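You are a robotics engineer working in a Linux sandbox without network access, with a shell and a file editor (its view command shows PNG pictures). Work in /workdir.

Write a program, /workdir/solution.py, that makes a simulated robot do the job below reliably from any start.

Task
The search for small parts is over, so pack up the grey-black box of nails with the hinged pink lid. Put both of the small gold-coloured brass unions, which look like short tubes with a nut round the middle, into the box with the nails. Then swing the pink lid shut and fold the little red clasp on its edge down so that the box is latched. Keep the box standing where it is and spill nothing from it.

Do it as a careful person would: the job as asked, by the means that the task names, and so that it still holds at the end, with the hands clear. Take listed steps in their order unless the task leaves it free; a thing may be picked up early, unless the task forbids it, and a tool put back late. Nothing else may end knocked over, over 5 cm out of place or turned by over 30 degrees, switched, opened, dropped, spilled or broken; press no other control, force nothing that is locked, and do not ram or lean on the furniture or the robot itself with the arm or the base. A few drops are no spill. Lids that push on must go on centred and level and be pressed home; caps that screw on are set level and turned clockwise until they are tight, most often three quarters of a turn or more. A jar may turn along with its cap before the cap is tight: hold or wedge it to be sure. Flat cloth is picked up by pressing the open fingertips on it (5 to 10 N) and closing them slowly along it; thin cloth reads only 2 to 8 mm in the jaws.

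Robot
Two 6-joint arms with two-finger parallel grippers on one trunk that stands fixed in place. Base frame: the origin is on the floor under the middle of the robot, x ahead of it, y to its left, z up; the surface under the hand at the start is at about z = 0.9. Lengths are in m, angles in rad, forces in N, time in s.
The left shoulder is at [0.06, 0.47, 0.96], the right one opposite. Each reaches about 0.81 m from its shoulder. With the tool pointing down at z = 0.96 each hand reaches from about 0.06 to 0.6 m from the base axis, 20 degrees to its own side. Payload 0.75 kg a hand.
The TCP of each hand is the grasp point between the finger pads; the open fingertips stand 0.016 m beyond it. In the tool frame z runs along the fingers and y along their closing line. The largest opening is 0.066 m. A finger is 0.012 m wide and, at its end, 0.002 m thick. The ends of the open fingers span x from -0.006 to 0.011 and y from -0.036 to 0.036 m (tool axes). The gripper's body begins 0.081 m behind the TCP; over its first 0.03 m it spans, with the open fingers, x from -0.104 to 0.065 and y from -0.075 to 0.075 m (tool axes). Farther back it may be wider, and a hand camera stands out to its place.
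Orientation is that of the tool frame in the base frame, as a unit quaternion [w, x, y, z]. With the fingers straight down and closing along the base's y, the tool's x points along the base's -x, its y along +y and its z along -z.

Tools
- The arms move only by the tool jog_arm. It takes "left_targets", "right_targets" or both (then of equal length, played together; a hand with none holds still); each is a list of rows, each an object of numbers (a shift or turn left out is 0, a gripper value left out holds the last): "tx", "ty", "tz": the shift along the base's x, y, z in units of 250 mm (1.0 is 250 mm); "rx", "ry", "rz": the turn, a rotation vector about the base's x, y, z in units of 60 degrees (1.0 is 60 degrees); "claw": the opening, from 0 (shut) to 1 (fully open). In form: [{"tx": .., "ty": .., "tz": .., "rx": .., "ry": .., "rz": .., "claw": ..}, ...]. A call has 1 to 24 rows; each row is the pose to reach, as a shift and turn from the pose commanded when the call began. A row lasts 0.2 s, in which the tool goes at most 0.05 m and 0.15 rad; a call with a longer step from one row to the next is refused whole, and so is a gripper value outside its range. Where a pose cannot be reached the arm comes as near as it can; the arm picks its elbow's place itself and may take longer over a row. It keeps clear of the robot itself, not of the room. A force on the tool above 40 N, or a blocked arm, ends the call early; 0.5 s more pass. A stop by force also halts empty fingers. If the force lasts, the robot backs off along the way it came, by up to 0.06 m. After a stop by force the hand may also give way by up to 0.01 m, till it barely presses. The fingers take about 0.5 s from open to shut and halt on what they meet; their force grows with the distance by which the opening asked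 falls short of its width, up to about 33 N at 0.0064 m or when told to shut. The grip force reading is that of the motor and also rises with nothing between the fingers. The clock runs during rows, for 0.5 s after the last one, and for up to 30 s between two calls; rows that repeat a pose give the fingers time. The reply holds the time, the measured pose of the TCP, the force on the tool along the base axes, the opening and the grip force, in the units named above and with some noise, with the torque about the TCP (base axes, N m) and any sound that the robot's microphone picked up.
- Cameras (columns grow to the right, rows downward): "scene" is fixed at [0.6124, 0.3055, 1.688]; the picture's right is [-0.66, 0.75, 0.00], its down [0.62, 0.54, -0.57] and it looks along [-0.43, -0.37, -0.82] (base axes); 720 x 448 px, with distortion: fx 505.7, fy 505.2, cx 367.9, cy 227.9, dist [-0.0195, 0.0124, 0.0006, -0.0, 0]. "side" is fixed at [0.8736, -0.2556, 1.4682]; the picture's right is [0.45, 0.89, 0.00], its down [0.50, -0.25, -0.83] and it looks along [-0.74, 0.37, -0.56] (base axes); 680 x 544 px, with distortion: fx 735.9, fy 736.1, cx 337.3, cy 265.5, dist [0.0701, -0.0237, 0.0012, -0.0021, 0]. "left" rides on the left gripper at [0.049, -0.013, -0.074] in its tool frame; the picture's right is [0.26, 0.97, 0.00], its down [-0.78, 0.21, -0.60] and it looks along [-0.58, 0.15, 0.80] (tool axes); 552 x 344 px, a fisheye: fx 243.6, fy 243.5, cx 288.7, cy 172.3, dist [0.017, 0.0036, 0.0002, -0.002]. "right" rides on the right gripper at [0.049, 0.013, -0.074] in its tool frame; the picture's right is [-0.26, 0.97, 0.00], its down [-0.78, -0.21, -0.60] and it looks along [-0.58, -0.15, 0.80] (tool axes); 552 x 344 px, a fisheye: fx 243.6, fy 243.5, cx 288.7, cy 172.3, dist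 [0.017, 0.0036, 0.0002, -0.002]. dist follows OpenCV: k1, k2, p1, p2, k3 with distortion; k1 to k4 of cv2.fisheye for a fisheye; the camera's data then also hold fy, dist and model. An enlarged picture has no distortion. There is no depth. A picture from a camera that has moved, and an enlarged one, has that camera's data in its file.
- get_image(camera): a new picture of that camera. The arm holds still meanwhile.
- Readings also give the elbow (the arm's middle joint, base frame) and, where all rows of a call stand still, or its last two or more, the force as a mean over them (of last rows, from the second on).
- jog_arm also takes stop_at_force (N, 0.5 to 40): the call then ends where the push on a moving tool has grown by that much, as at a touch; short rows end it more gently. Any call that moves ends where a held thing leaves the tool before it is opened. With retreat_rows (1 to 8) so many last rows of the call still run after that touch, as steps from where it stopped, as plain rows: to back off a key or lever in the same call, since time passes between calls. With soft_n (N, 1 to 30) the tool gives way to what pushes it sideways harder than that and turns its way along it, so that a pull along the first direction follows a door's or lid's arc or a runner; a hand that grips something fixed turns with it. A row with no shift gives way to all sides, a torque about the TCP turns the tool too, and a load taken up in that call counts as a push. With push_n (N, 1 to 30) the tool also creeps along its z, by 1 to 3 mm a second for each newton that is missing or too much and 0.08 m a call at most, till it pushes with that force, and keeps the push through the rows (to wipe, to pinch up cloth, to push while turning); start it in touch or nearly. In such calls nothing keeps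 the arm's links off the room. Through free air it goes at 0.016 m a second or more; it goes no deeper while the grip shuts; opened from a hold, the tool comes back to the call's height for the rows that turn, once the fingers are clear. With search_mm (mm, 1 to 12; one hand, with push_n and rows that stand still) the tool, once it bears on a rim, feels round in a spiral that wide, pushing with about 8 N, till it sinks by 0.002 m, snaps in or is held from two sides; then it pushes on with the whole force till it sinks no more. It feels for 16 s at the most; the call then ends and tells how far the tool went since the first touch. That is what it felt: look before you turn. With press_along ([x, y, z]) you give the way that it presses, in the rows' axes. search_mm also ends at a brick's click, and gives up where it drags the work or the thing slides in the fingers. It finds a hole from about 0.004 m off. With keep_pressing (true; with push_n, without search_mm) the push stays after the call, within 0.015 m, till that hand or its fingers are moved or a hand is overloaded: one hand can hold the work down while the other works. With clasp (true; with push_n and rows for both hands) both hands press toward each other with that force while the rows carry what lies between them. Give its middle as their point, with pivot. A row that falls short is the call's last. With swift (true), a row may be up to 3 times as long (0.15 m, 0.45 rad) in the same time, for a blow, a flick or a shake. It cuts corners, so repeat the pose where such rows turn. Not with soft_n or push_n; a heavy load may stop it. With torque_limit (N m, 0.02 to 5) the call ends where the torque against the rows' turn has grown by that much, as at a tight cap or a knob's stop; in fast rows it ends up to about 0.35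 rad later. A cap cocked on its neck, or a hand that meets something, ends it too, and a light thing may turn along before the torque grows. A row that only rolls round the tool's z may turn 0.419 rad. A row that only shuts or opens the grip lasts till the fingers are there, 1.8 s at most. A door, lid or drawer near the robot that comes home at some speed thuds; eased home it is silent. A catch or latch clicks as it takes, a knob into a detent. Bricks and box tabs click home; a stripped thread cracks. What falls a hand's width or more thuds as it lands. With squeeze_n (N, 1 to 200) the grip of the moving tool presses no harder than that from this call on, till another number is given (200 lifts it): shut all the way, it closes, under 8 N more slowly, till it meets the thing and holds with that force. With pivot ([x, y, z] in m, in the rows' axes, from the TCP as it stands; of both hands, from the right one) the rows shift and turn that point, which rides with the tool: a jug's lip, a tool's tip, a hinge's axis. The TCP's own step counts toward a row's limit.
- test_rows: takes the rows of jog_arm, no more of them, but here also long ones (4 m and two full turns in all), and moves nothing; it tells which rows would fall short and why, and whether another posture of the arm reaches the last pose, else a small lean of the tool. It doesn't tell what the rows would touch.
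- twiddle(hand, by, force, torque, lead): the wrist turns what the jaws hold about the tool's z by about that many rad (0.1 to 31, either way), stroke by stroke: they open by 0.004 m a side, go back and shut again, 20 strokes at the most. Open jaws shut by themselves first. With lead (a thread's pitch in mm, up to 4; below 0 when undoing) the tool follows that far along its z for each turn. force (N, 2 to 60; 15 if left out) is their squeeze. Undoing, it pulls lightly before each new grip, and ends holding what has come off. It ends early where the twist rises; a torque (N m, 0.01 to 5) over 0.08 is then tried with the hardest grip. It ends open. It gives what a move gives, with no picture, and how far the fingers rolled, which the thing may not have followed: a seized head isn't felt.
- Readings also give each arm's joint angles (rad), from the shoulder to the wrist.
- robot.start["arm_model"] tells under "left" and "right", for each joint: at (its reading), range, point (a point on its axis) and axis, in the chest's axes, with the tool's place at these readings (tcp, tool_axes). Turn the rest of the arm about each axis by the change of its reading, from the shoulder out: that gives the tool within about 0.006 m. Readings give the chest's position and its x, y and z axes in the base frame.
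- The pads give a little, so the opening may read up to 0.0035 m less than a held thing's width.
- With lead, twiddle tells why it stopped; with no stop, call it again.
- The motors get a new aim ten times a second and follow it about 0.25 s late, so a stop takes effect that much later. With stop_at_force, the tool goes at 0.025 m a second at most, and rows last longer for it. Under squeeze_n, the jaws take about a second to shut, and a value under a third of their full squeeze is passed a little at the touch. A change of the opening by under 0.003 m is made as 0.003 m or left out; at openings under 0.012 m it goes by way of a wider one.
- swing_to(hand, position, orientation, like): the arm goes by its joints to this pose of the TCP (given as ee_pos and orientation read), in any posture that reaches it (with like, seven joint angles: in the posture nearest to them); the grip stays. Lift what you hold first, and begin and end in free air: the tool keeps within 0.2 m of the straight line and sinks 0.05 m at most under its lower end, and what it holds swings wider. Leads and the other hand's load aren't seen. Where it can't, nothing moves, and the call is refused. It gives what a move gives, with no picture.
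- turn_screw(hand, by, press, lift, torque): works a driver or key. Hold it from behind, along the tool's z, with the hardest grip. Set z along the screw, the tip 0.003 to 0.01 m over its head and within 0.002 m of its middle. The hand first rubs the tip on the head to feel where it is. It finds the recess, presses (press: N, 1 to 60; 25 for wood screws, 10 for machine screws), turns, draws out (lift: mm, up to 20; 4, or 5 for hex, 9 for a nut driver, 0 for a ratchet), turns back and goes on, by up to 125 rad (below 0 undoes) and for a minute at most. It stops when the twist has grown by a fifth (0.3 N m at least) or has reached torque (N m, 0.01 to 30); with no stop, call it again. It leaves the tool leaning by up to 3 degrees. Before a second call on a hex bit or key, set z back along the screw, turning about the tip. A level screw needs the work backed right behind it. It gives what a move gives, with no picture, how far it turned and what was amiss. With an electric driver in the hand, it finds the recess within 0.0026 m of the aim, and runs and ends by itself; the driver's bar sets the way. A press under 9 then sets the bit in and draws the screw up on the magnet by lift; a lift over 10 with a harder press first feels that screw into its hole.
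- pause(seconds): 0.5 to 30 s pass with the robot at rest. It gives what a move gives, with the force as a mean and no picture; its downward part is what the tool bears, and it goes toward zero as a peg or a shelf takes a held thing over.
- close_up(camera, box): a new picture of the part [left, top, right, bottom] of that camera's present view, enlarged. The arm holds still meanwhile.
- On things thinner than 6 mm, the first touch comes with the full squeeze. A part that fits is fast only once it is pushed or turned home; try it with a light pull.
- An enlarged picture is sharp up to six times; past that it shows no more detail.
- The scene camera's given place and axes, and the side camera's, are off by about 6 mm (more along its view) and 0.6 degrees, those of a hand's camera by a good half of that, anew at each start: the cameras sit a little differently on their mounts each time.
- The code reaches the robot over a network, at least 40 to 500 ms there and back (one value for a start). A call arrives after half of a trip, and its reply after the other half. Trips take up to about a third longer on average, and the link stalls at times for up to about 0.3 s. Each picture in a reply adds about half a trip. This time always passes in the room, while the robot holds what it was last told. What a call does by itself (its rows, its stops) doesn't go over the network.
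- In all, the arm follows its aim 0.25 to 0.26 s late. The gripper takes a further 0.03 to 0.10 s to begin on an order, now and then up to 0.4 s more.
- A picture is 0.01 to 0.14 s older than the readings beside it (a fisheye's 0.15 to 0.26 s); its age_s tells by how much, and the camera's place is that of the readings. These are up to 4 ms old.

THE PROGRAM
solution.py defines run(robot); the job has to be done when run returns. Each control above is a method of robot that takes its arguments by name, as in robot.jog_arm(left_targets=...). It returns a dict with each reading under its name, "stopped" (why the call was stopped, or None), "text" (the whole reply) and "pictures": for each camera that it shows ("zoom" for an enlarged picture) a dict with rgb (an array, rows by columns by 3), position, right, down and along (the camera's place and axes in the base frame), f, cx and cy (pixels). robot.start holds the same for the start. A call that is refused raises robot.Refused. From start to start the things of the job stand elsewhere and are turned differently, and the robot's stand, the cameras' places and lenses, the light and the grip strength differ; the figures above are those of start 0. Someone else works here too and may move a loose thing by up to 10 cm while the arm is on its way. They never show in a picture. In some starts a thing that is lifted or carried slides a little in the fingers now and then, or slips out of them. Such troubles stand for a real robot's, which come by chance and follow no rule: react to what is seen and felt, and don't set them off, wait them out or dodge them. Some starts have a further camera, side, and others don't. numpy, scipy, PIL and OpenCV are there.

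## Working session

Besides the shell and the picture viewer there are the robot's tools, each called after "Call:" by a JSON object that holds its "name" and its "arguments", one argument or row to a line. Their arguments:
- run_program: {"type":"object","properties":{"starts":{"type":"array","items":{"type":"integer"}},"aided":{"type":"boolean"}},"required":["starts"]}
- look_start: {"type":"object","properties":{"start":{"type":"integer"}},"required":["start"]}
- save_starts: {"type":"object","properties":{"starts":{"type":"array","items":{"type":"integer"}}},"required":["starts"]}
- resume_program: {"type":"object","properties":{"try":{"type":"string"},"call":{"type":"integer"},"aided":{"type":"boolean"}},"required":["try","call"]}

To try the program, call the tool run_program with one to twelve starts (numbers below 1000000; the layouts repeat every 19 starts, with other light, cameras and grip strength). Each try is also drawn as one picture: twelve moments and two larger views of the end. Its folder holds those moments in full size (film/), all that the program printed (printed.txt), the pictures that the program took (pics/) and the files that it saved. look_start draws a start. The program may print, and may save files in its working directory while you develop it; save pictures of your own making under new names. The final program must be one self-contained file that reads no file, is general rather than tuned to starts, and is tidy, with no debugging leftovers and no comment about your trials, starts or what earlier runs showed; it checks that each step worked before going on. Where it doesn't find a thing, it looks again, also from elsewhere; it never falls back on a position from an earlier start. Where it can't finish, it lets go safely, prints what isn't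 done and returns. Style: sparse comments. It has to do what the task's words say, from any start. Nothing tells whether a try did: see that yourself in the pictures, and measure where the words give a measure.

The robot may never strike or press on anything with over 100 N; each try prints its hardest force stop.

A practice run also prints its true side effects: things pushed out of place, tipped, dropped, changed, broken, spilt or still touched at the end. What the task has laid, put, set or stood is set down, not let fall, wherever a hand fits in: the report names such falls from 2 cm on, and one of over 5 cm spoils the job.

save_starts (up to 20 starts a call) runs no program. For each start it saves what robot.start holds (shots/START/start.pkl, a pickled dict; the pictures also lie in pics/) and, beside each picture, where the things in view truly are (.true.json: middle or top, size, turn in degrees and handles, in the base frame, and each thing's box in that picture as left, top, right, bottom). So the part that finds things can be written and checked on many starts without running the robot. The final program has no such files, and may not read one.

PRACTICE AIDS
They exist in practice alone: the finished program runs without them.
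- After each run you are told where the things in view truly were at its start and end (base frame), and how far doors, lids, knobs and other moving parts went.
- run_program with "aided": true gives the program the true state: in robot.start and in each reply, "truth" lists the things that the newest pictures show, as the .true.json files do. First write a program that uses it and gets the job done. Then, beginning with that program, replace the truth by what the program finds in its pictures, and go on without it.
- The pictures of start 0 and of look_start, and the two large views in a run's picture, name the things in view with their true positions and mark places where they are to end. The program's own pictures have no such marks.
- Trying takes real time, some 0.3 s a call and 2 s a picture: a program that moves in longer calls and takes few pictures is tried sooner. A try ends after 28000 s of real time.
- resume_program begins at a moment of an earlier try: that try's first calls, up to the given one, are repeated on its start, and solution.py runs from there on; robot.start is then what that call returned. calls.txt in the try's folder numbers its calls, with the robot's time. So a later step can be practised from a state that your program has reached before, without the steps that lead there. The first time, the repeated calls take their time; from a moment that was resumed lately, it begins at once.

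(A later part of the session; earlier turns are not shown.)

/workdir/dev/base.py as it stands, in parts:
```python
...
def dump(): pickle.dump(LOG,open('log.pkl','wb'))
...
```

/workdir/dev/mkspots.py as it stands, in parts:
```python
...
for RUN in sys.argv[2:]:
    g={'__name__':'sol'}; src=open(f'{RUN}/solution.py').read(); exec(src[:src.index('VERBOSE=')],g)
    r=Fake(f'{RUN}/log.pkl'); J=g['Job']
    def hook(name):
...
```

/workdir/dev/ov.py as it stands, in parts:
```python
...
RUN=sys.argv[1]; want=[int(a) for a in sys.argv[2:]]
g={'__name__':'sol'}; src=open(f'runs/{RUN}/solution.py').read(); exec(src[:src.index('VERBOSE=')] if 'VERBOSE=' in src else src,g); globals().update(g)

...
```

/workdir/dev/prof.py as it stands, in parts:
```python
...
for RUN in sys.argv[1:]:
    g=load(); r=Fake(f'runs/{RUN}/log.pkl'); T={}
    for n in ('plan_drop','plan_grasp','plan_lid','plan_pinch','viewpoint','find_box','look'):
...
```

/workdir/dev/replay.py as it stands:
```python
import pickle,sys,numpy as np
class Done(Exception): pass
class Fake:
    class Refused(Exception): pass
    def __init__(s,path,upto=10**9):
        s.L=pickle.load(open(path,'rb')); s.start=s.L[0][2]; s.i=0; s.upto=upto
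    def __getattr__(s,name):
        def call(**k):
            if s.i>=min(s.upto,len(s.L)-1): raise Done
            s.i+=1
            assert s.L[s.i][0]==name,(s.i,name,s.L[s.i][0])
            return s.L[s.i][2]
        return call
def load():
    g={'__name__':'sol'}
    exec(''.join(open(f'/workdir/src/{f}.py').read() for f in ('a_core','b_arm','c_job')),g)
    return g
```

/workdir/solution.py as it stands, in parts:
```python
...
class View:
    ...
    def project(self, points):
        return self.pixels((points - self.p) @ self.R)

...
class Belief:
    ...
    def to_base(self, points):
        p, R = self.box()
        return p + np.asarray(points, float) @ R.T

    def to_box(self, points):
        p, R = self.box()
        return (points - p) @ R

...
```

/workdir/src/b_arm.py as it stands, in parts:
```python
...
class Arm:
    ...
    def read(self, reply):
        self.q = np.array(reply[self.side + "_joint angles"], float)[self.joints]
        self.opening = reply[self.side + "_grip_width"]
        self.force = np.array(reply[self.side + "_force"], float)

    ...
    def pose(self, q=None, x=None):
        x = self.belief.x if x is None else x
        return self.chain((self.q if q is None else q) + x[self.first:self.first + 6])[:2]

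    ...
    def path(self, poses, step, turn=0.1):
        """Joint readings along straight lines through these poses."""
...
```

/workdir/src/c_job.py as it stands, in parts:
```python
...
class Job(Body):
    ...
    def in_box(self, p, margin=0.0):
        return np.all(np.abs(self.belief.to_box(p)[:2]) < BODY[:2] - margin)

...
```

Call:
{"name": "resume_program", "arguments": {
  "try": "044_start111",
  "call": 38,
  "aided": true
}}

```text
start 111: the program ran to its end; ended at 149 s after 138 calls; force stops 0; side effects: none; picture: runs/047_start111/film.png
truly, at the start (base frame, m): brass union middle [0.445, 0.083, 0.906], turned -166.0 degrees; nail box middle [0.409, -0.08, 0.917], turned -90.0 degrees; brass union middle [0.453, -0.233, 0.906], turned -126.0 degrees; nail box lid middle [0.504, -0.08, 0.935], turned to 166.0 degrees (shut 0.0, open 166.0); nail box clasp middle [0.557, -0.08, 0.953], turned to 60.0 degrees (shut 0.0, open 60.0); rusty nail middle [0.382, -0.143, 0.906], turned -87.0 degrees; rusty nail middle [0.389, -0.016, 0.914], turned -65.0 degrees; rusty nail middle [0.393, -0.146, 0.91], turned -120.0 degrees; rusty nail middle [0.393, -0.025, 0.917], turned -128.0 degrees; rusty nail middle [0.391, -0.144, 0.906], turned 91.0 degrees; rusty nail middle [0.387, -0.129, 0.91], turned -128.0 degrees; rusty nail middle [0.378, -0.018, 0.906], turned -88.0 degrees; rusty nail middle [0.407, -0.145, 0.913], turned 116.0 degrees; rusty nail middle [0.388, -0.02, 0.909], turned -124.0 degrees; rusty nail middle [0.409, -0.017, 0.916], turned 45.0 degrees; rusty nail middle [0.405, -0.136, 0.909], turned 67.0 degrees
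truly, at the end (base frame, m): brass union middle [0.445, 0.083, 0.906], turned -166.0 degrees; nail box middle [0.409, -0.08, 0.917], turned -90.0 degrees; brass union middle [0.383, -0.154, 0.915], turned -158.0 degrees; nail box lid middle [0.504, -0.08, 0.935], turned to 166.0 degrees (shut 0.0, open 166.0); nail box clasp middle [0.557, -0.08, 0.953], turned to 60.0 degrees (shut 0.0, open 60.0); rusty nail middle [0.388, -0.129, 0.91], turned -128.0 degrees; rusty nail middle [0.392, -0.083, 0.913], turned 101.0 degrees; rusty nail middle [0.389, -0.077, 0.91], turned 65.0 degrees; rusty nail middle [0.394, -0.147, 0.91], turned -115.0 degrees; rusty nail middle [0.382, -0.143, 0.906], turned -85.0 degrees; rusty nail middle [0.405, -0.146, 0.912], turned 124.0 degrees; rusty nail middle [0.408, -0.074, 0.916], turned -119.0 degrees; rusty nail middle [0.404, -0.083, 0.912], turned -84.0 degrees; rusty nail middle [0.394, -0.085, 0.909], turned 77.0 degrees; rusty nail middle [0.379, -0.083, 0.906], turned 89.0 degrees; rusty nail middle [0.413, -0.142, 0.912], turned -66.0 degrees
truly, parts that move: nail box lid turns from 0 (shut) to 166 (open) degrees: 166 at the start, 166 to 166 on the way, 166 at the end; nail box clasp turns from 0 (shut) to 60 (open) degrees: 60 at the start, 60 to 60 on the way, 60 at the end; vice jaw slides from 0 (shut) to 80 (open) mm: 0 at the start, 0 to 0 on the way, 0 at the end; vice screw bar turns from 0 (shut) to 200 (open) degrees: 0 at the start, 0 to 0 on the way, 0 at the end
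16 -1 is not a number from 0 to 552
```

```bash
cd /workdir && python3 - <<'EOF'
import pickle,numpy as np
for r in ('047','046'):
    b,T=pickle.load(open(f'runs/{r}_start111/dump.pkl','rb')); print(r)
    for t in sorted(T,key=lambda t:t['centre'][1]):
        if 'nail box' not in t['name']: print('  ',t['name'],((np.array(t['centre'])-[*b['centre'][:2],0.9])*1e3).round().astype(int).tolist(),t['yaw'],t['tilt'],t['foot_top_z'])
EOF
ls runs/046_start111/pics | wc -l;  ls runs/046_start111/pics | head; grep -rn "dump_things" dev/*.py runs/018_start1/solution.py | head -5
```

```text
047
   brass union [-26, -74, 15] -158.0 25 [0.903, 0.926]
   rusty nail [-15, -67, 10] -115.0 41 [0.905, 0.914]
   rusty nail [-4, -66, 12] 124.0 4 [0.908, 0.916]
   rusty nail [-27, -63, 6] -85.0 2 [0.902, 0.91]
   rusty nail [4, -62, 12] -66.0 178 [0.908, 0.916]
   rusty nail [-21, -49, 10] -128.0 88 [0.905, 0.915]
   rusty nail [-15, -5, 9] 77.0 8 [0.905, 0.912]
   rusty nail [-17, -3, 13] 101.0 6 [0.909, 0.917]
   rusty nail [-5, -3, 12] -84.0 4 [0.908, 0.916]
   rusty nail [-30, -3, 6] 89.0 2 [0.902, 0.91]
   rusty nail [-20, 3, 10] 65.0 13 [0.904, 0.915]
   rusty nail [-1, 6, 16] -119.0 18 [0.911, 0.92]
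   brass union [36, 163, 6] -166.0 0 [0.9, 0.912]
046
   brass union [-25, -75, 14] -157.0 21 [0.903, 0.925]
   brass union [-17, -49, 17] 172.0 13 [0.907, 0.926]
   blue plastic disc [7, 16, 19] -84.0 15 [0.915, 0.923]
   rusty nail [-15, 55, 17] -128.0 4 [0.912, 0.922]
   rusty nail [8, 57, 13] -77.0 4 [0.909, 0.916]
   rusty nail [-10, 57, 6] -85.0 2 [0.902, 0.91]
   rusty nail [-9, 59, 10] 67.0 4 [0.905, 0.915]
   rusty nail [0, 59, 9] -106.0 3 [0.906, 0.913]
   rusty nail [-20, 60, 9] -124.0 2 [0.906, 0.913]
   rusty nail [-6, 60, 13] 120.0 5 [0.91, 0.916]
   rusty nail [-19, 61, 6] 93.0 2 [0.902, 0.91]
   rusty nail [-30, 62, 6] -88.0 2 [0.902, 0.91]
   rusty nail [1, 63, 16] 45.0 4 [0.912, 0.92]
   rusty nail [-19, 64, 14] -65.0 4 [0.91, 0.917]
278
086_left.json
086_left.png
087_scene.json
087_scene.png
088_side.json
088_side.png
089_left.json
089_left.png
090_zoom.json
090_zoom.png
dev/wrap.py:40:def dump_things(job,tag,ends=(-1,1),c0=None):
```

```bash
cd /workdir && cat > dev/dump.py <<'EOF'
import numpy as np
def run(robot):
    out={}
    def note(r):
        b=[t for t in r['truth'] if t['name']=='nail box']
        for t in r['truth']:
            if b and t['name'] in('rusty nail','nail','brass union'): out[(*((np.array(t['centre'])-[*b[0]['centre'][:2],0.9])*1e3).round().astype(int).tolist(),t['yaw'])]=(t['name'][:5],t['tilt'])
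    arm=min(('left','right'),key=lambda a:robot.start[a+'_ee_pos'][2])
    note(robot.get_image(camera=arm))
    for dx,dy,dz in ((0,0,.012),(0,-.03,0),(.03,0,0),(0,.03,0),(-.05,0,0),(0,0.03,0),(0.03,0,0)):
        robot.jog_arm(**{arm+'_targets':[dict(tx=dx*4*k,ty=dy*4*k,tz=dz*4*k) for k in (.3,.6,1,1)]})
        for c in (arm,'scene','side'): note(robot.get_image(camera=c))
    print('; '.join(f'{k[:3]} y{k[3]:.0f} t{v[1]}'.replace(', ',',')+('U' if v[0]=='brass' else '') for k,v in sorted(out.items(),key=lambda kv:kv[0][1])))
EOF
cp dev/dump.py solution.py
```

```text
(no output)
```

Call:
{"name": "resume_program", "arguments": {
  "try": "044_start111",
  "call": 61,
  "aided": true
}}

```text
start 111: the program ran to its end; ended at 148 s after 29 calls; force stops 0; side effects: nail tipped; picture: runs/048_start111/film.png
truly, at the start (base frame, m): brass union middle [0.445, 0.083, 0.906], turned -166.0 degrees; nail box middle [0.409, -0.08, 0.917], turned -90.0 degrees; brass union middle [0.453, -0.233, 0.906], turned -126.0 degrees; nail box lid middle [0.504, -0.08, 0.935], turned to 166.0 degrees (shut 0.0, open 166.0); nail box clasp middle [0.557, -0.08, 0.953], turned to 60.0 degrees (shut 0.0, open 60.0); rusty nail middle [0.382, -0.143, 0.906], turned -87.0 degrees; rusty nail middle [0.389, -0.016, 0.914], turned -65.0 degrees; rusty nail middle [0.393, -0.146, 0.91], turned -120.0 degrees; rusty nail middle [0.393, -0.025, 0.917], turned -128.0 degrees; rusty nail middle [0.391, -0.144, 0.906], turned 91.0 degrees; rusty nail middle [0.387, -0.129, 0.91], turned -128.0 degrees; rusty nail middle [0.378, -0.018, 0.906], turned -88.0 degrees; rusty nail middle [0.407, -0.145, 0.913], turned 116.0 degrees; rusty nail middle [0.388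, -0.02, 0.909], turned -124.0 degrees; rusty nail middle [0.409, -0.017, 0.916], turned 45.0 degrees; rusty nail middle [0.405, -0.136, 0.909], turned 67.0 degrees
truly, at the end (base frame, m): brass union middle [0.391, -0.129, 0.917], turned 172.0 degrees; nail box middle [0.408, -0.08, 0.917], turned -90.0 degrees; brass union middle [0.383, -0.155, 0.914], turned -157.0 degrees; nail box lid middle [0.504, -0.08, 0.935], turned to 166.0 degrees (shut 0.0, open 166.0); nail box clasp middle [0.557, -0.08, 0.953], turned to 60.0 degrees (shut 0.0, open 60.0); rusty nail middle [0.392, -0.083, 0.913], turned 98.0 degrees; rusty nail middle [0.408, -0.074, 0.916], turned -119.0 degrees; blue plastic disc middle [0.415, -0.064, 0.919], turned -84.0 degrees; rusty nail middle [0.389, -0.077, 0.91], turned 65.0 degrees; rusty nail middle [0.404, -0.083, 0.912], turned -84.0 degrees; rusty nail middle [0.394, -0.085, 0.909], turned 77.0 degrees; rusty nail middle [0.416, -0.074, 0.914], turned 115.0 degrees; rusty nail middle [0.4, -0.082, 0.909], turned -105.0 degrees; rusty nail middle [0.379, -0.083, 0.906], turned 89.0 degrees; rusty nail middle [0.389, -0.079, 0.906], turned -85.0 degrees; rusty nail middle [0.41, -0.084, 0.909], turned 77.0 degrees
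truly, parts that move: nail box lid turns from 0 (shut) to 166 (open) degrees: 166 at the start, 166 to 166 on the way, 166 at the end; nail box clasp turns from 0 (shut) to 60 (open) degrees: 60 at the start, 60 to 60 on the way, 60 at the end; vice jaw slides from 0 (shut) to 80 (open) mm: 0 at the start, 0 to 0 on the way, 0 at the end; vice screw bar turns from 0 (shut) to 200 (open) degrees: 0 at the start, 0 to 0 on the way, 0 at the end
(-25,-75,14) y-157 t21U; (-1,-74,12) y140 t50; (-12,-68,10) y-114 t49; (26,-66,13) y-125 t79; (17,-65,12) y97 t1; (-17,-64,6) y91 t2; (-26,-63,6) y-85 t2; (7,-62,12) y-71 t177; (3,-61,9) y-105 t50; (-6,-60,6) y-84 t2; (-1,-59,9) y75 t0; (-11,-56,6) y-81 t2; (21,-53,13) y69 t117; (-17,-49,17) y172 t13U; (-22,-47,10) y-127 t47; (-14,-5,9) y77 t8; (2,-4,9) y77 t3; (-16,-3,13) y98 t6; (-29,-3,6) y89 t2; (-4,-3,12) y-84 t4; (-8,-2,9) y-105 t3; (-7,-2,6) y90 t2; (-19,1,6) y-85 t2; (-19,3,10) y65 t13; (0,6,16) y-119 t18; (8,6,14) y115 t13
```

Call:
{"name": "resume_program", "arguments": {
  "try": "044_start105",
  "call": 68,
  "aided": true
}}

```text
start 105: the program ran to its end; ended at 157 s after 29 calls; force stops 0; side effects: none; picture: runs/049_start105/film.png
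truly, at the start (base frame, m): brass union middle [0.556, 0.176, 0.906], turned 77.0 degrees; nail box middle [0.408, -0.08, 0.917], turned -90.0 degrees; brass union middle [0.463, -0.251, 0.906], turned 51.0 degrees; nail box lid middle [0.504, -0.08, 0.935], turned to 166.0 degrees (shut 0.0, open 166.0); nail box clasp middle [0.557, -0.08, 0.953], turned to 60.0 degrees (shut 0.0, open 60.0); rusty nail middle [0.382, -0.143, 0.906], turned -87.0 degrees; rusty nail middle [0.393, -0.146, 0.91], turned -120.0 degrees; rusty nail middle [0.387, -0.129, 0.91], turned -128.0 degrees; rusty nail middle [0.391, -0.144, 0.906], turned 91.0 degrees; rusty nail middle [0.407, -0.145, 0.913], turned 116.0 degrees; rusty nail middle [0.405, -0.136, 0.909], turned 67.0 degrees; rusty nail middle [0.414, -0.142, 0.913], turned -69.0 degrees; rusty nail middle [0.397, -0.136, 0.906], turned -82.0 degrees; rusty nail middle [0.401, -0.141, 0.906], turned -84.0 degrees; rusty nail middle [0.411, -0.141, 0.91], turned -104.0 degrees; rusty nail middle [0.425, -0.145, 0.912], turned 96.0 degrees
truly, at the end (base frame, m): brass union middle [0.39, -0.131, 0.917], turned 138.0 degrees; nail box middle [0.408, -0.081, 0.917], turned -90.0 degrees; brass union middle [0.382, -0.153, 0.914], turned 28.0 degrees; nail box lid middle [0.503, -0.081, 0.935], turned to 166.0 degrees (shut 0.0, open 166.0); nail box clasp middle [0.556, -0.081, 0.953], turned to 60.0 degrees (shut 0.0, open 60.0); rusty nail middle [0.392, -0.084, 0.913], turned 102.0 degrees; rusty nail middle [0.389, -0.077, 0.91], turned 65.0 degrees; rusty nail middle [0.403, -0.071, 0.915], turned -118.0 degrees; rusty nail middle [0.404, -0.083, 0.912], turned -83.0 degrees; rusty nail middle [0.393, -0.085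, 0.909], turned 77.0 degrees; rusty nail middle [0.379, -0.084, 0.906], turned 89.0 degrees; rusty nail middle [0.399, -0.083, 0.909], turned -105.0 degrees; rusty nail middle [0.388, -0.08, 0.906], turned -85.0 degrees; blue plastic disc middle [0.407, -0.059, 0.915], turned -80.0 degrees; rusty nail middle [0.415, -0.073, 0.914], turned 114.0 degrees; rusty nail middle [0.4, -0.083, 0.906], turned 90.0 degrees
truly, parts that move: nail box lid turns from 0 (shut) to 166 (open) degrees: 166 at the start, 166 to 166 on the way, 166 at the end; nail box clasp turns from 0 (shut) to 60 (open) degrees: 60 at the start, 60 to 60 on the way, 60 at the end; vice jaw slides from 0 (shut) to 80 (open) mm: 0 at the start, 0 to 0 on the way, 0 at the end; vice screw bar turns from 0 (shut) to 200 (open) degrees: 0 at the start, 0 to 0 on the way, 0 at the end; counting scale tare button slides from 0 (shut) to 2 (open) mm: -0 at the start, -0 to -0 on the way, -0 at the end
(-26,-72,14) y28 t20U; (-11,-66,10) y-116 t46; (1,-66,12) y107 t2; (17,-65,12) y96 t2; (-17,-63,6) y91 t2; (-23,-62,6) y-91 t2; (8,-61,12) y-74 t177; (3,-61,9) y-109 t53; (-4,-61,6) y-86 t2; (0,-57,9) y71 t2; (-11,-56,6) y-81 t2; (20,-53,13) y69 t117; (-18,-50,17) y138 t2U; (-20,-48,10) y-130 t47; (-15,-4,9) y77 t8; (-16,-3,13) y102 t6; (-29,-3,6) y89 t2; (-4,-2,12) y-83 t3; (-9,-2,9) y-105 t3; (-8,-2,6) y90 t2; (-20,1,6) y-85 t2; (-19,4,10) y65 t13; (7,8,14) y114 t21; (-5,10,15) y-118 t171
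```

```bash
cd /workdir && cat > dev/n1.py <<'EOF'
import sys; sys.path.insert(0,'dev')
from replay import *
import io,contextlib
def rel(T,name):
    b=[t for t in T if t['name']=='nail box']
    if not b: return []
    b=b[0]; a=np.radians(b['yaw']+90); R=np.array([[np.cos(a),-np.sin(a),0],[np.sin(a),np.cos(a),0],[0,0,1]])
    return [((np.array(t['centre'])-[*b['centre'][:2],0.9])@R*1e3,t['yaw'],t['tilt'],t['foot_top_z']) for t in T if t['name']==name]
def n1(T):
    c=[n for n in rel(T,'rusty nail') if n[0][2]>11.3 and 95<n[1]<160 and np.linalg.norm(n[0][:2]-[-2,-68])<12]
    return c[0] if c else None
f=lambda n:'-' if n is None else f'({n[0][0]:.0f},{n[0][1]:.0f}) y{n[1]:.0f} t{n[2]}'
for RUN in sys.argv[1:]:
    g={'__name__':'sol'}; src=open(f'{RUN}/solution.py').read(); exec(src[:src.index('VERBOSE=')],g)
    r=Fake(f'{RUN}/log.pkl'); J=g['Job']; old=J.lower; E=[]
    def lower(s,arm,p,R):
        i=r.i; old(s,arm,p,R); q,Q=arm.pose(); 
        low=s.belief.to_box(q+s.load@Q.T)[:,2].min()*1e3 if getattr(s,'load',None) is not None else np.nan
        E.append((i,r.i,arm.side[0],s.belief.to_box(q)*1e3,np.degrees(np.arccos(-Q[2,2])),low,arm.force[2]))
    J.lower=lower
    try:
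        with contextlib.redirect_stdout(io.StringIO()): g['run'](r)
    except Done: pass
    for i,j,a,p,tl,low,F in E:
        T=lambda k:r.L[k][2].get('truth',[])
        U=lambda k:min(rel(T(k),'brass union'),key=lambda u:np.linalg.norm(u[0]-p),default=None)
        u=lambda k:'-' if U(k) is None else f'{U(k)[0].round().astype(int).tolist()} y{U(k)[1]%180:.0f} b{(U(k)[3][0]-.9)*1e3:.0f}'.replace(', ',',')
        N=[f(n1(T(k))) for k in (i,j,j+1,j+2)]; N=[n for k,n in enumerate(N) if k==0 or n!=N[k-1] or 0] if len(set(N))==1 else [n if k==0 or n!=N[k-1] else '=' for k,n in enumerate(N)]
        print(RUN[6:8]+RUN[14:],a,str(p.round().astype(int).tolist()).replace(', ',','),f't{tl:.0f} low{low:.0f} F{F:.0f} U',u(j),'>',u(j+1),'N',' | '.join(N))
EOF
export OMP_NUM_THREADS=1 OPENBLAS_NUM_THREADS=1; (python3 dev/n1.py runs/033_* runs/035_start{1,2,7} > /tmp/1.txt & python3 dev/n1.py runs/034_* runs/035_start{8,9,18} > /tmp/2.txt; wait); cat /tmp/1.txt /tmp/2.txt
```

```text
Traceback (most recent call last):
  File "/workdir/dev/n1.py", line 15, in <module>
    r=Fake(f'{RUN}/log.pkl'); J=g['Job']; old=J.lower; E=[]
                                              ^^^^^^^
AttributeError: type object 'Job' has no attribute 'lower'
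Traceback (most recent call last):
  File "/workdir/dev/n1.py", line 15, in <module>
    r=Fake(f'{RUN}/log.pkl'); J=g['Job']; old=J.lower; E=[]
                                              ^^^^^^^
AttributeError: type object 'Job' has no attribute 'lower'
```

```bash
cd /workdir && grep -n "def deliver" -A22 runs/034_start1/solution.py | head -40; grep -c "def lower" runs/03[345]_start1/solution.py
```

```text
963:    def deliver(self, arm):
964-        belief, width = self.belief, arm.opening
965-        for checked in (False, True):
966-            way = self.plan_drop(arm)
967-            if way is None:
968-                raise Trouble("there is no way to carry a union into the box")
969-            place, R = belief.to_box(way[-1][0]), way[-1][1]
970-            if not (self.move(arm, way[:-1], 0.015, 0.004) and self.holds(arm)):
971-                break
972-            if self.look(arm, 10, 0.55)[1] or checked:
973-                self.move(arm, [(belief.to_base(place), R)], 0.004, 0.003)
974-                break
975-            self.study_box(arm)
976-        self.delivered += bool(self.in_box(arm.pose()[0], 0.012))
977-        self.let_go(arm, width + 0.006)
978-
979-    def pack(self):
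980-        for _ in range(10):
981-            if min(len(self.inside), self.delivered) >= 2:
982-                return
983-            spot = self.find_union()
984-            if spot is None:
985-                break
runs/033_start1/solution.py:0
runs/034_start1/solution.py:0
runs/035_start1/solution.py:1
```

```bash
cd /workdir && python3 - <<'EOF'
s=open('dev/n1.py').read()
s=s.replace("old=J.lower; E=[]","old=J.let_go; E=[]")
s=s.replace("""    def lower(s,arm,p,R):
        i=r.i; old(s,arm,p,R); q,Q=arm.pose(); 
""","""    def lower(s,arm,o):
        i=max(k for k in range(r.i+1) if r.L[k][0]=='get_image'); q,Q=arm.pose()
        if not s.in_box(q): return old(s,arm,o)
""")
s=s.replace("arm.force[2]))\n    J.lower=lower","arm.force[2])); old(s,arm,o)\n    J.let_go=lower")
open('dev/n1.py','w').write(s)
EOF
export OMP_NUM_THREADS=1 OPENBLAS_NUM_THREADS=1; (python3 dev/n1.py runs/033_* runs/035_start{1,2,7} > /tmp/1.txt & python3 dev/n1.py runs/034_* runs/035_start{8,9,18} > /tmp/2.txt; wait); cat /tmp/1.txt /tmp/2.txt
```

```text
331 r [-25,-73,21] t0 lownan F6 U [-22,-75,29] y173 b22 > [-26,-73,15] y4 b4 N (-2,-65) y116 t4 | = | (-3,-67) y124 t4 | =
331 l [-16,-77,30] t35 lownan F-1 U [-19,-72,36] y4 b23 > [-25,-71,28] y171 b15 N (-3,-67) y124 t4 | = | (-3,-68) y125 t9 | =
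3311 l [-24,-78,25] t30 lownan F-3 U [-25,-71,28] y178 b17 > [-25,-73,15] y0 b4 N (-2,-65) y116 t4 | = | (-2,-66) y120 t4 | (-2,-66) y120 t5
3311 r [-14,-78,26] t1 lownan F9 U [-13,-78,30] y96 b21 > [-11,-91,15] y8 b3 N (-2,-66) y120 t5 | = | (-1,-67) y121 t3 | =
3313 r [-24,-75,22] t0 lownan F6 U [-22,-76,30] y7 b23 > [-25,-75,15] y15 b3 N (-2,-65) y116 t4 | = | (-2,-66) y119 t3 | (-2,-66) y119 t4
3313 l [-20,-49,26] t25 lownan F-2 U [-21,-46,33] y0 b22 > [-26,-48,15] y2 b6 N - | (-2,-66) y119 t4 | (-1,-67) y115 t4 | -
3314 l [-25,-77,30] t30 lownan F-3 U [-24,-74,36] y179 b25 > [-25,-73,16] y177 b5 N (-2,-65) y116 t4 | = | (-3,-67) y125 t3 | =
3314 r [-15,-51,24] t0 lownan F6 U [-12,-52,31] y8 b24 > [-13,-52,18] y2 b10 N (-3,-67) y125 t3 | = | (-10,-70) y122 t10 | =
3315 r [-21,-80,22] t5 lownan F7 U [-21,-80,26] y94 b13 > [-21,-86,11] y81 b2 N (-2,-65) y116 t4 | = | (-2,-66) y119 t6 | =
3315 l [-25,-56,26] t25 lownan F-2 U [-25,-53,32] y2 b19 > [-28,-53,17] y179 b10 N (-2,-66) y119 t6
3316 l [-24,-73,25] t40 lownan F-3 U [-23,-71,32] y159 b22 > [-26,-73,15] y158 b5 N (-2,-65) y116 t4 | = | (-3,-66) y121 t3 | (-3,-66) y121 t4
3316 r [-15,-80,22] t0 lownan F2 U [-13,-79,30] y72 b23 > [-26,-73,16] y158 b8 N (-3,-66) y121 t4 | (-3,-66) y121 t2 | (-1,-65) y114 t4 | =
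333 l [-24,-79,27] t30 lownan F-2 U [-26,-74,33] y175 b22 > [-26,-74,17] y176 b5 N (-2,-65) y116 t4 | = | (-2,-66) y122 t3 | =
333 r [-21,-51,24] t0 lownan F7 U [-17,-51,31] y10 b25 > [-25,-47,17] y176 b5 N (-2,-66) y122 t3 | = | (0,-69) y117 t4 | (0,-69) y117 t3
334 r [-25,-74,24] t0 lownan F7 U [-21,-75,31] y0 b25 > [-26,-74,14] y2 b4 N (-1,-65) y116 t4 | = | (-3,-67) y117 t44 | =
334 l [-26,-47,28] t40 lownan F-3 U [-25,-40,31] y170 b17 > [-24,-38,13] y166 b1 N -
351 r [-23,-73,18] t0 low19 F6 U [-22,-74,26] y173 b18 > [-25,-73,15] y179 b4 N (-2,-65) y116 t4 | = | (-2,-67) y122 t4 | =
351 l [-25,-46,24] t26 low22 F6 U [-25,-42,31] y2 b19 > [-26,-43,17] y2 b8 N (-2,-67) y122 t4 | - | (-3,-67) y123 t4 | =
352 l [-24,-79,25] t30 low21 F4 U [-24,-76,28] y11 b16 > [-26,-77,14] y179 b4 N (-2,-65) y116 t4 | = | (-3,-67) y125 t4 | =
352 r [-21,-51,19] t0 low20 F6 U [-19,-52,27] y174 b20 > [-25,-50,17] y172 b6 N (-3,-67) y125 t4 | = | (-2,-66) y120 t48 | =
357 l [-22,-77,22] t30 low20 F7 U [-22,-74,28] y179 b18 > [-26,-76,15] y3 b4 N (-2,-65) y116 t4 | = | (-2,-66) y121 t6 | =
357 r [-14,-45,19] t0 low20 F6 U [-10,-47,26] y11 b19 > [-10,-46,19] y11 b12 N (-2,-66) y121 t6 | = | (-1,-67) y117 t10 | =
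341 r [-26,-74,20] t0 lownan F5 U [-24,-75,26] y173 b17 > [-25,-73,15] y177 b1 N (-2,-65) y116 t4 | = | (-4,-68) y121 t45 | (-4,-68) y122 t47
341 l [-24,-42,9] t23 lownan F8 U [-24,-38,18] y162 b6 > [-25,-38,14] y169 b4 N -
3410 r [-24,-73,18] t1 lownan F6 U [-24,-75,25] y13 b19 > [-25,-75,14] y25 b3 N (-1,-65) y116 t4 | = | (-2,-66) y118 t2 | =
3410 l [-21,-49,24] t40 lownan F-0 U [-16,-49,30] y147 b19 > [-21,-54,17] y147 b7 N - | (-2,-66) y118 t2 | (0,-65) y110 t2 | -
3412 r [-15,-77,20] t0 lownan F6 U [-14,-78,26] y92 b19 > [-16,-80,17] y101 b6 N (-2,-65) y116 t4 | = | (-2,-65) y117 t3 | =
3412 l [-20,-56,25] t40 lownan F3 U [-19,-53,31] y162 b19 > [-22,-57,17] y157 b11 N - | (-2,-65) y117 t3 | (-1,-65) y111 t3 | -
3417 l [-24,-78,26] t30 lownan F-0 U [-22,-76,33] y179 b24 > [-26,-74,16] y1 b6 N (-2,-65) y116 t4 | = | (-1,-71) y129 t3 | =
3417 r [-24,-47,22] t0 lownan F6 U [-20,-47,28] y10 b22 > [-25,-47,17] y14 b5 N (-1,-71) y129 t3 | = | (-2,-71) y129 t3 | =
3418 r [-25,-74,20] t0 lownan F6 U [-21,-75,25] y179 b15 > [-26,-73,16] y171 b5 N (-2,-65) y116 t4 | = | (-3,-66) y122 t11 | (-3,-66) y122 t8
3418 l [-20,-50,24] t40 lownan F-0 U [-16,-51,28] y153 b18 > [-20,-56,18] y148 b11 N - | (-3,-66) y122 t8 | (-1,-65) y113 t2 | -
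345 r [-16,-79,21] t0 lownan F7 U [-15,-78,26] y82 b20 > [-19,-80,17] y76 b9 N (-2,-65) y116 t4 | = | (-2,-66) y117 t4 | =
345 l [-25,-56,25] t25 lownan F-4 U [-23,-54,33] y179 b22 > [-23,-57,17] y5 b11 N (-2,-66) y117 t4 | = | (-1,-65) y111 t4 | =
346 l [-20,-79,24] t35 lownan F-2 U [-22,-75,31] y166 b18 > [-25,-74,16] y159 b7 N (-2,-65) y116 t4 | = | (-4,-67) y127 t2 | =
346 r [-19,-52,20] t0 lownan F6 U [-17,-53,25] y9 b14 > [-26,-50,16] y176 b5 N (-4,-67) y127 t2 | = | (1,-74) y124 t3 | (1,-74) y124 t8
347 l [-26,-79,25] t30 lownan F-3 U [-25,-76,31] y179 b21 > [-25,-77,14] y6 b4 N (-2,-65) y116 t4 | (-1,-65) y116 t5 | (-3,-67) y126 t7 | =
347 r [-14,-47,21] t1 lownan F4 U [-9,-49,28] y10 b21 > [-8,-49,21] y7 b12 N (-3,-67) y126 t7 | = | (-4,-67) y125 t8 | =
358 l [-22,-77,26] t40 low23 F5 U [-22,-74,32] y166 b19 > [-26,-76,16] y159 b7 N (-1,-65) y116 t4 | = | (-1,-65) y118 t7 | =
358 r [-19,-52,20] t0 low21 F7 U [-18,-52,27] y170 b21 > [-18,-53,19] y169 b10 N (-1,-65) y118 t7 | = | (0,-65) y117 t2 | =
359 l [-20,-79,26] t35 low24 F6 U [-20,-74,35] y166 b22 > [-27,-72,16] y179 b10 N (-2,-65) y116 t4 | = | (-3,-66) y120 t2 | =
359 r [-24,-46,20] t0 low19 F5 U [-23,-48,27] y175 b20 > [-26,-47,16] y179 b6 N (-3,-66) y120 t2 | = | (-1,-67) y119 t2 | (-2,-67) y119 t2
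3518 r [-24,-73,19] t0 low20 F5 U [-23,-75,25] y164 b17 > [-26,-72,15] y169 b4 N (-2,-65) y116 t4 | = | (-3,-66) y121 t6 | =
3518 l [-19,-51,27] t40 low25 F7 U [-13,-53,29] y153 b19 > [-14,-59,16] y149 b3 N (-3,-66) y121 t6 | = | (0,-67) y116 t2 | =
```

```bash
cd /workdir && cat > dev/top.py <<'EOF'
# rectified top views of the box contents at every successful look
import sys; sys.path.insert(0,'dev')
from replay import *
import io,contextlib,cv2
rows=[]
for RUN in sys.argv[1:]:
    g={'__name__':'sol'}; src=open(f'runs/{RUN}/solution.py').read(); exec(src[:src.index('VERBOSE=')],g)
    r=Fake(f'runs/{RUN}/log.pkl'); J=g['Job']; ol=J.study_box; out=[]
    def look(s,*a,**k):
        v=ol(s,*a,**k)
        if s.lid_angle and r.i>14:
            P=np.mgrid[-45:45:.4,-103:103:.4,14:15].reshape(3,-1).T/1000; uv=v.project(s.belief.to_base(P)).reshape(225,-1,2).astype(np.float32)
            im=cv2.remap(v.rgb,uv[...,0],uv[...,1],cv2.INTER_CUBIC).clip(0,255).astype(np.uint8); cv2.putText(im,f'{RUN} {r.i}',(4,14),0,0.5,(0,255,0)); out.append(im)
        return v
    J.study_box=look
    try:
        with contextlib.redirect_stdout(io.StringIO()): g['run'](r)
    except Done: pass
    rows.append(np.hstack(out[:3]))
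cv2.imwrite('v/a.png',np.vstack(rows)[...,::-1])
EOF
python3 dev/top.py 044_start105 044_start111; python3 - <<'EOF'
import pickle
L=pickle.load(open('/workdir/runs/044_start105/log.pkl','rb'))
for i in range(60,70):
    l=L[i]; print(i,l[0],len(l[1].get('left_targets',[])),l[2].get('left_ee_pos'),l[2].get('left_force'),l[2].get('left_grip_width'))
EOF
```

```text
60 jog_arm 3 [0.5572, 0.1794, 0.9184] [5.1, 0.7, 9.9] 0.0354
61 jog_arm 3 [0.5572, 0.1789, 0.9182] [2.8, 0.5, 8.9] 0.013
62 jog_arm 8 [0.5596, 0.2056, 0.9618] [0.0, -1.0, -7.5] 0.013
63 jog_arm 22 [0.4069, -0.0865, 0.9663] [-12.2, 20.9, -4.0] 0.013
64 jog_arm 4 [0.3861, -0.1273, 0.9652] [-12.3, 24.1, -4.4] 0.013
65 get_image 0 None None None
66 jog_arm 7 [0.3843, -0.1278, 0.9381] [14.2, -27.4, -0.4] 0.013
67 jog_arm 3 [0.3846, -0.1272, 0.9396] [3.9, -8.4, -4.8] 0.019
68 jog_arm 5 [0.3871, -0.1279, 0.9762] [-2.2, 4.9, -7.8] 0.019
69 jog_arm 9 [0.3545, -0.0265, 1.0686] [11.5, -18.9, 4.4] 0.0658
```

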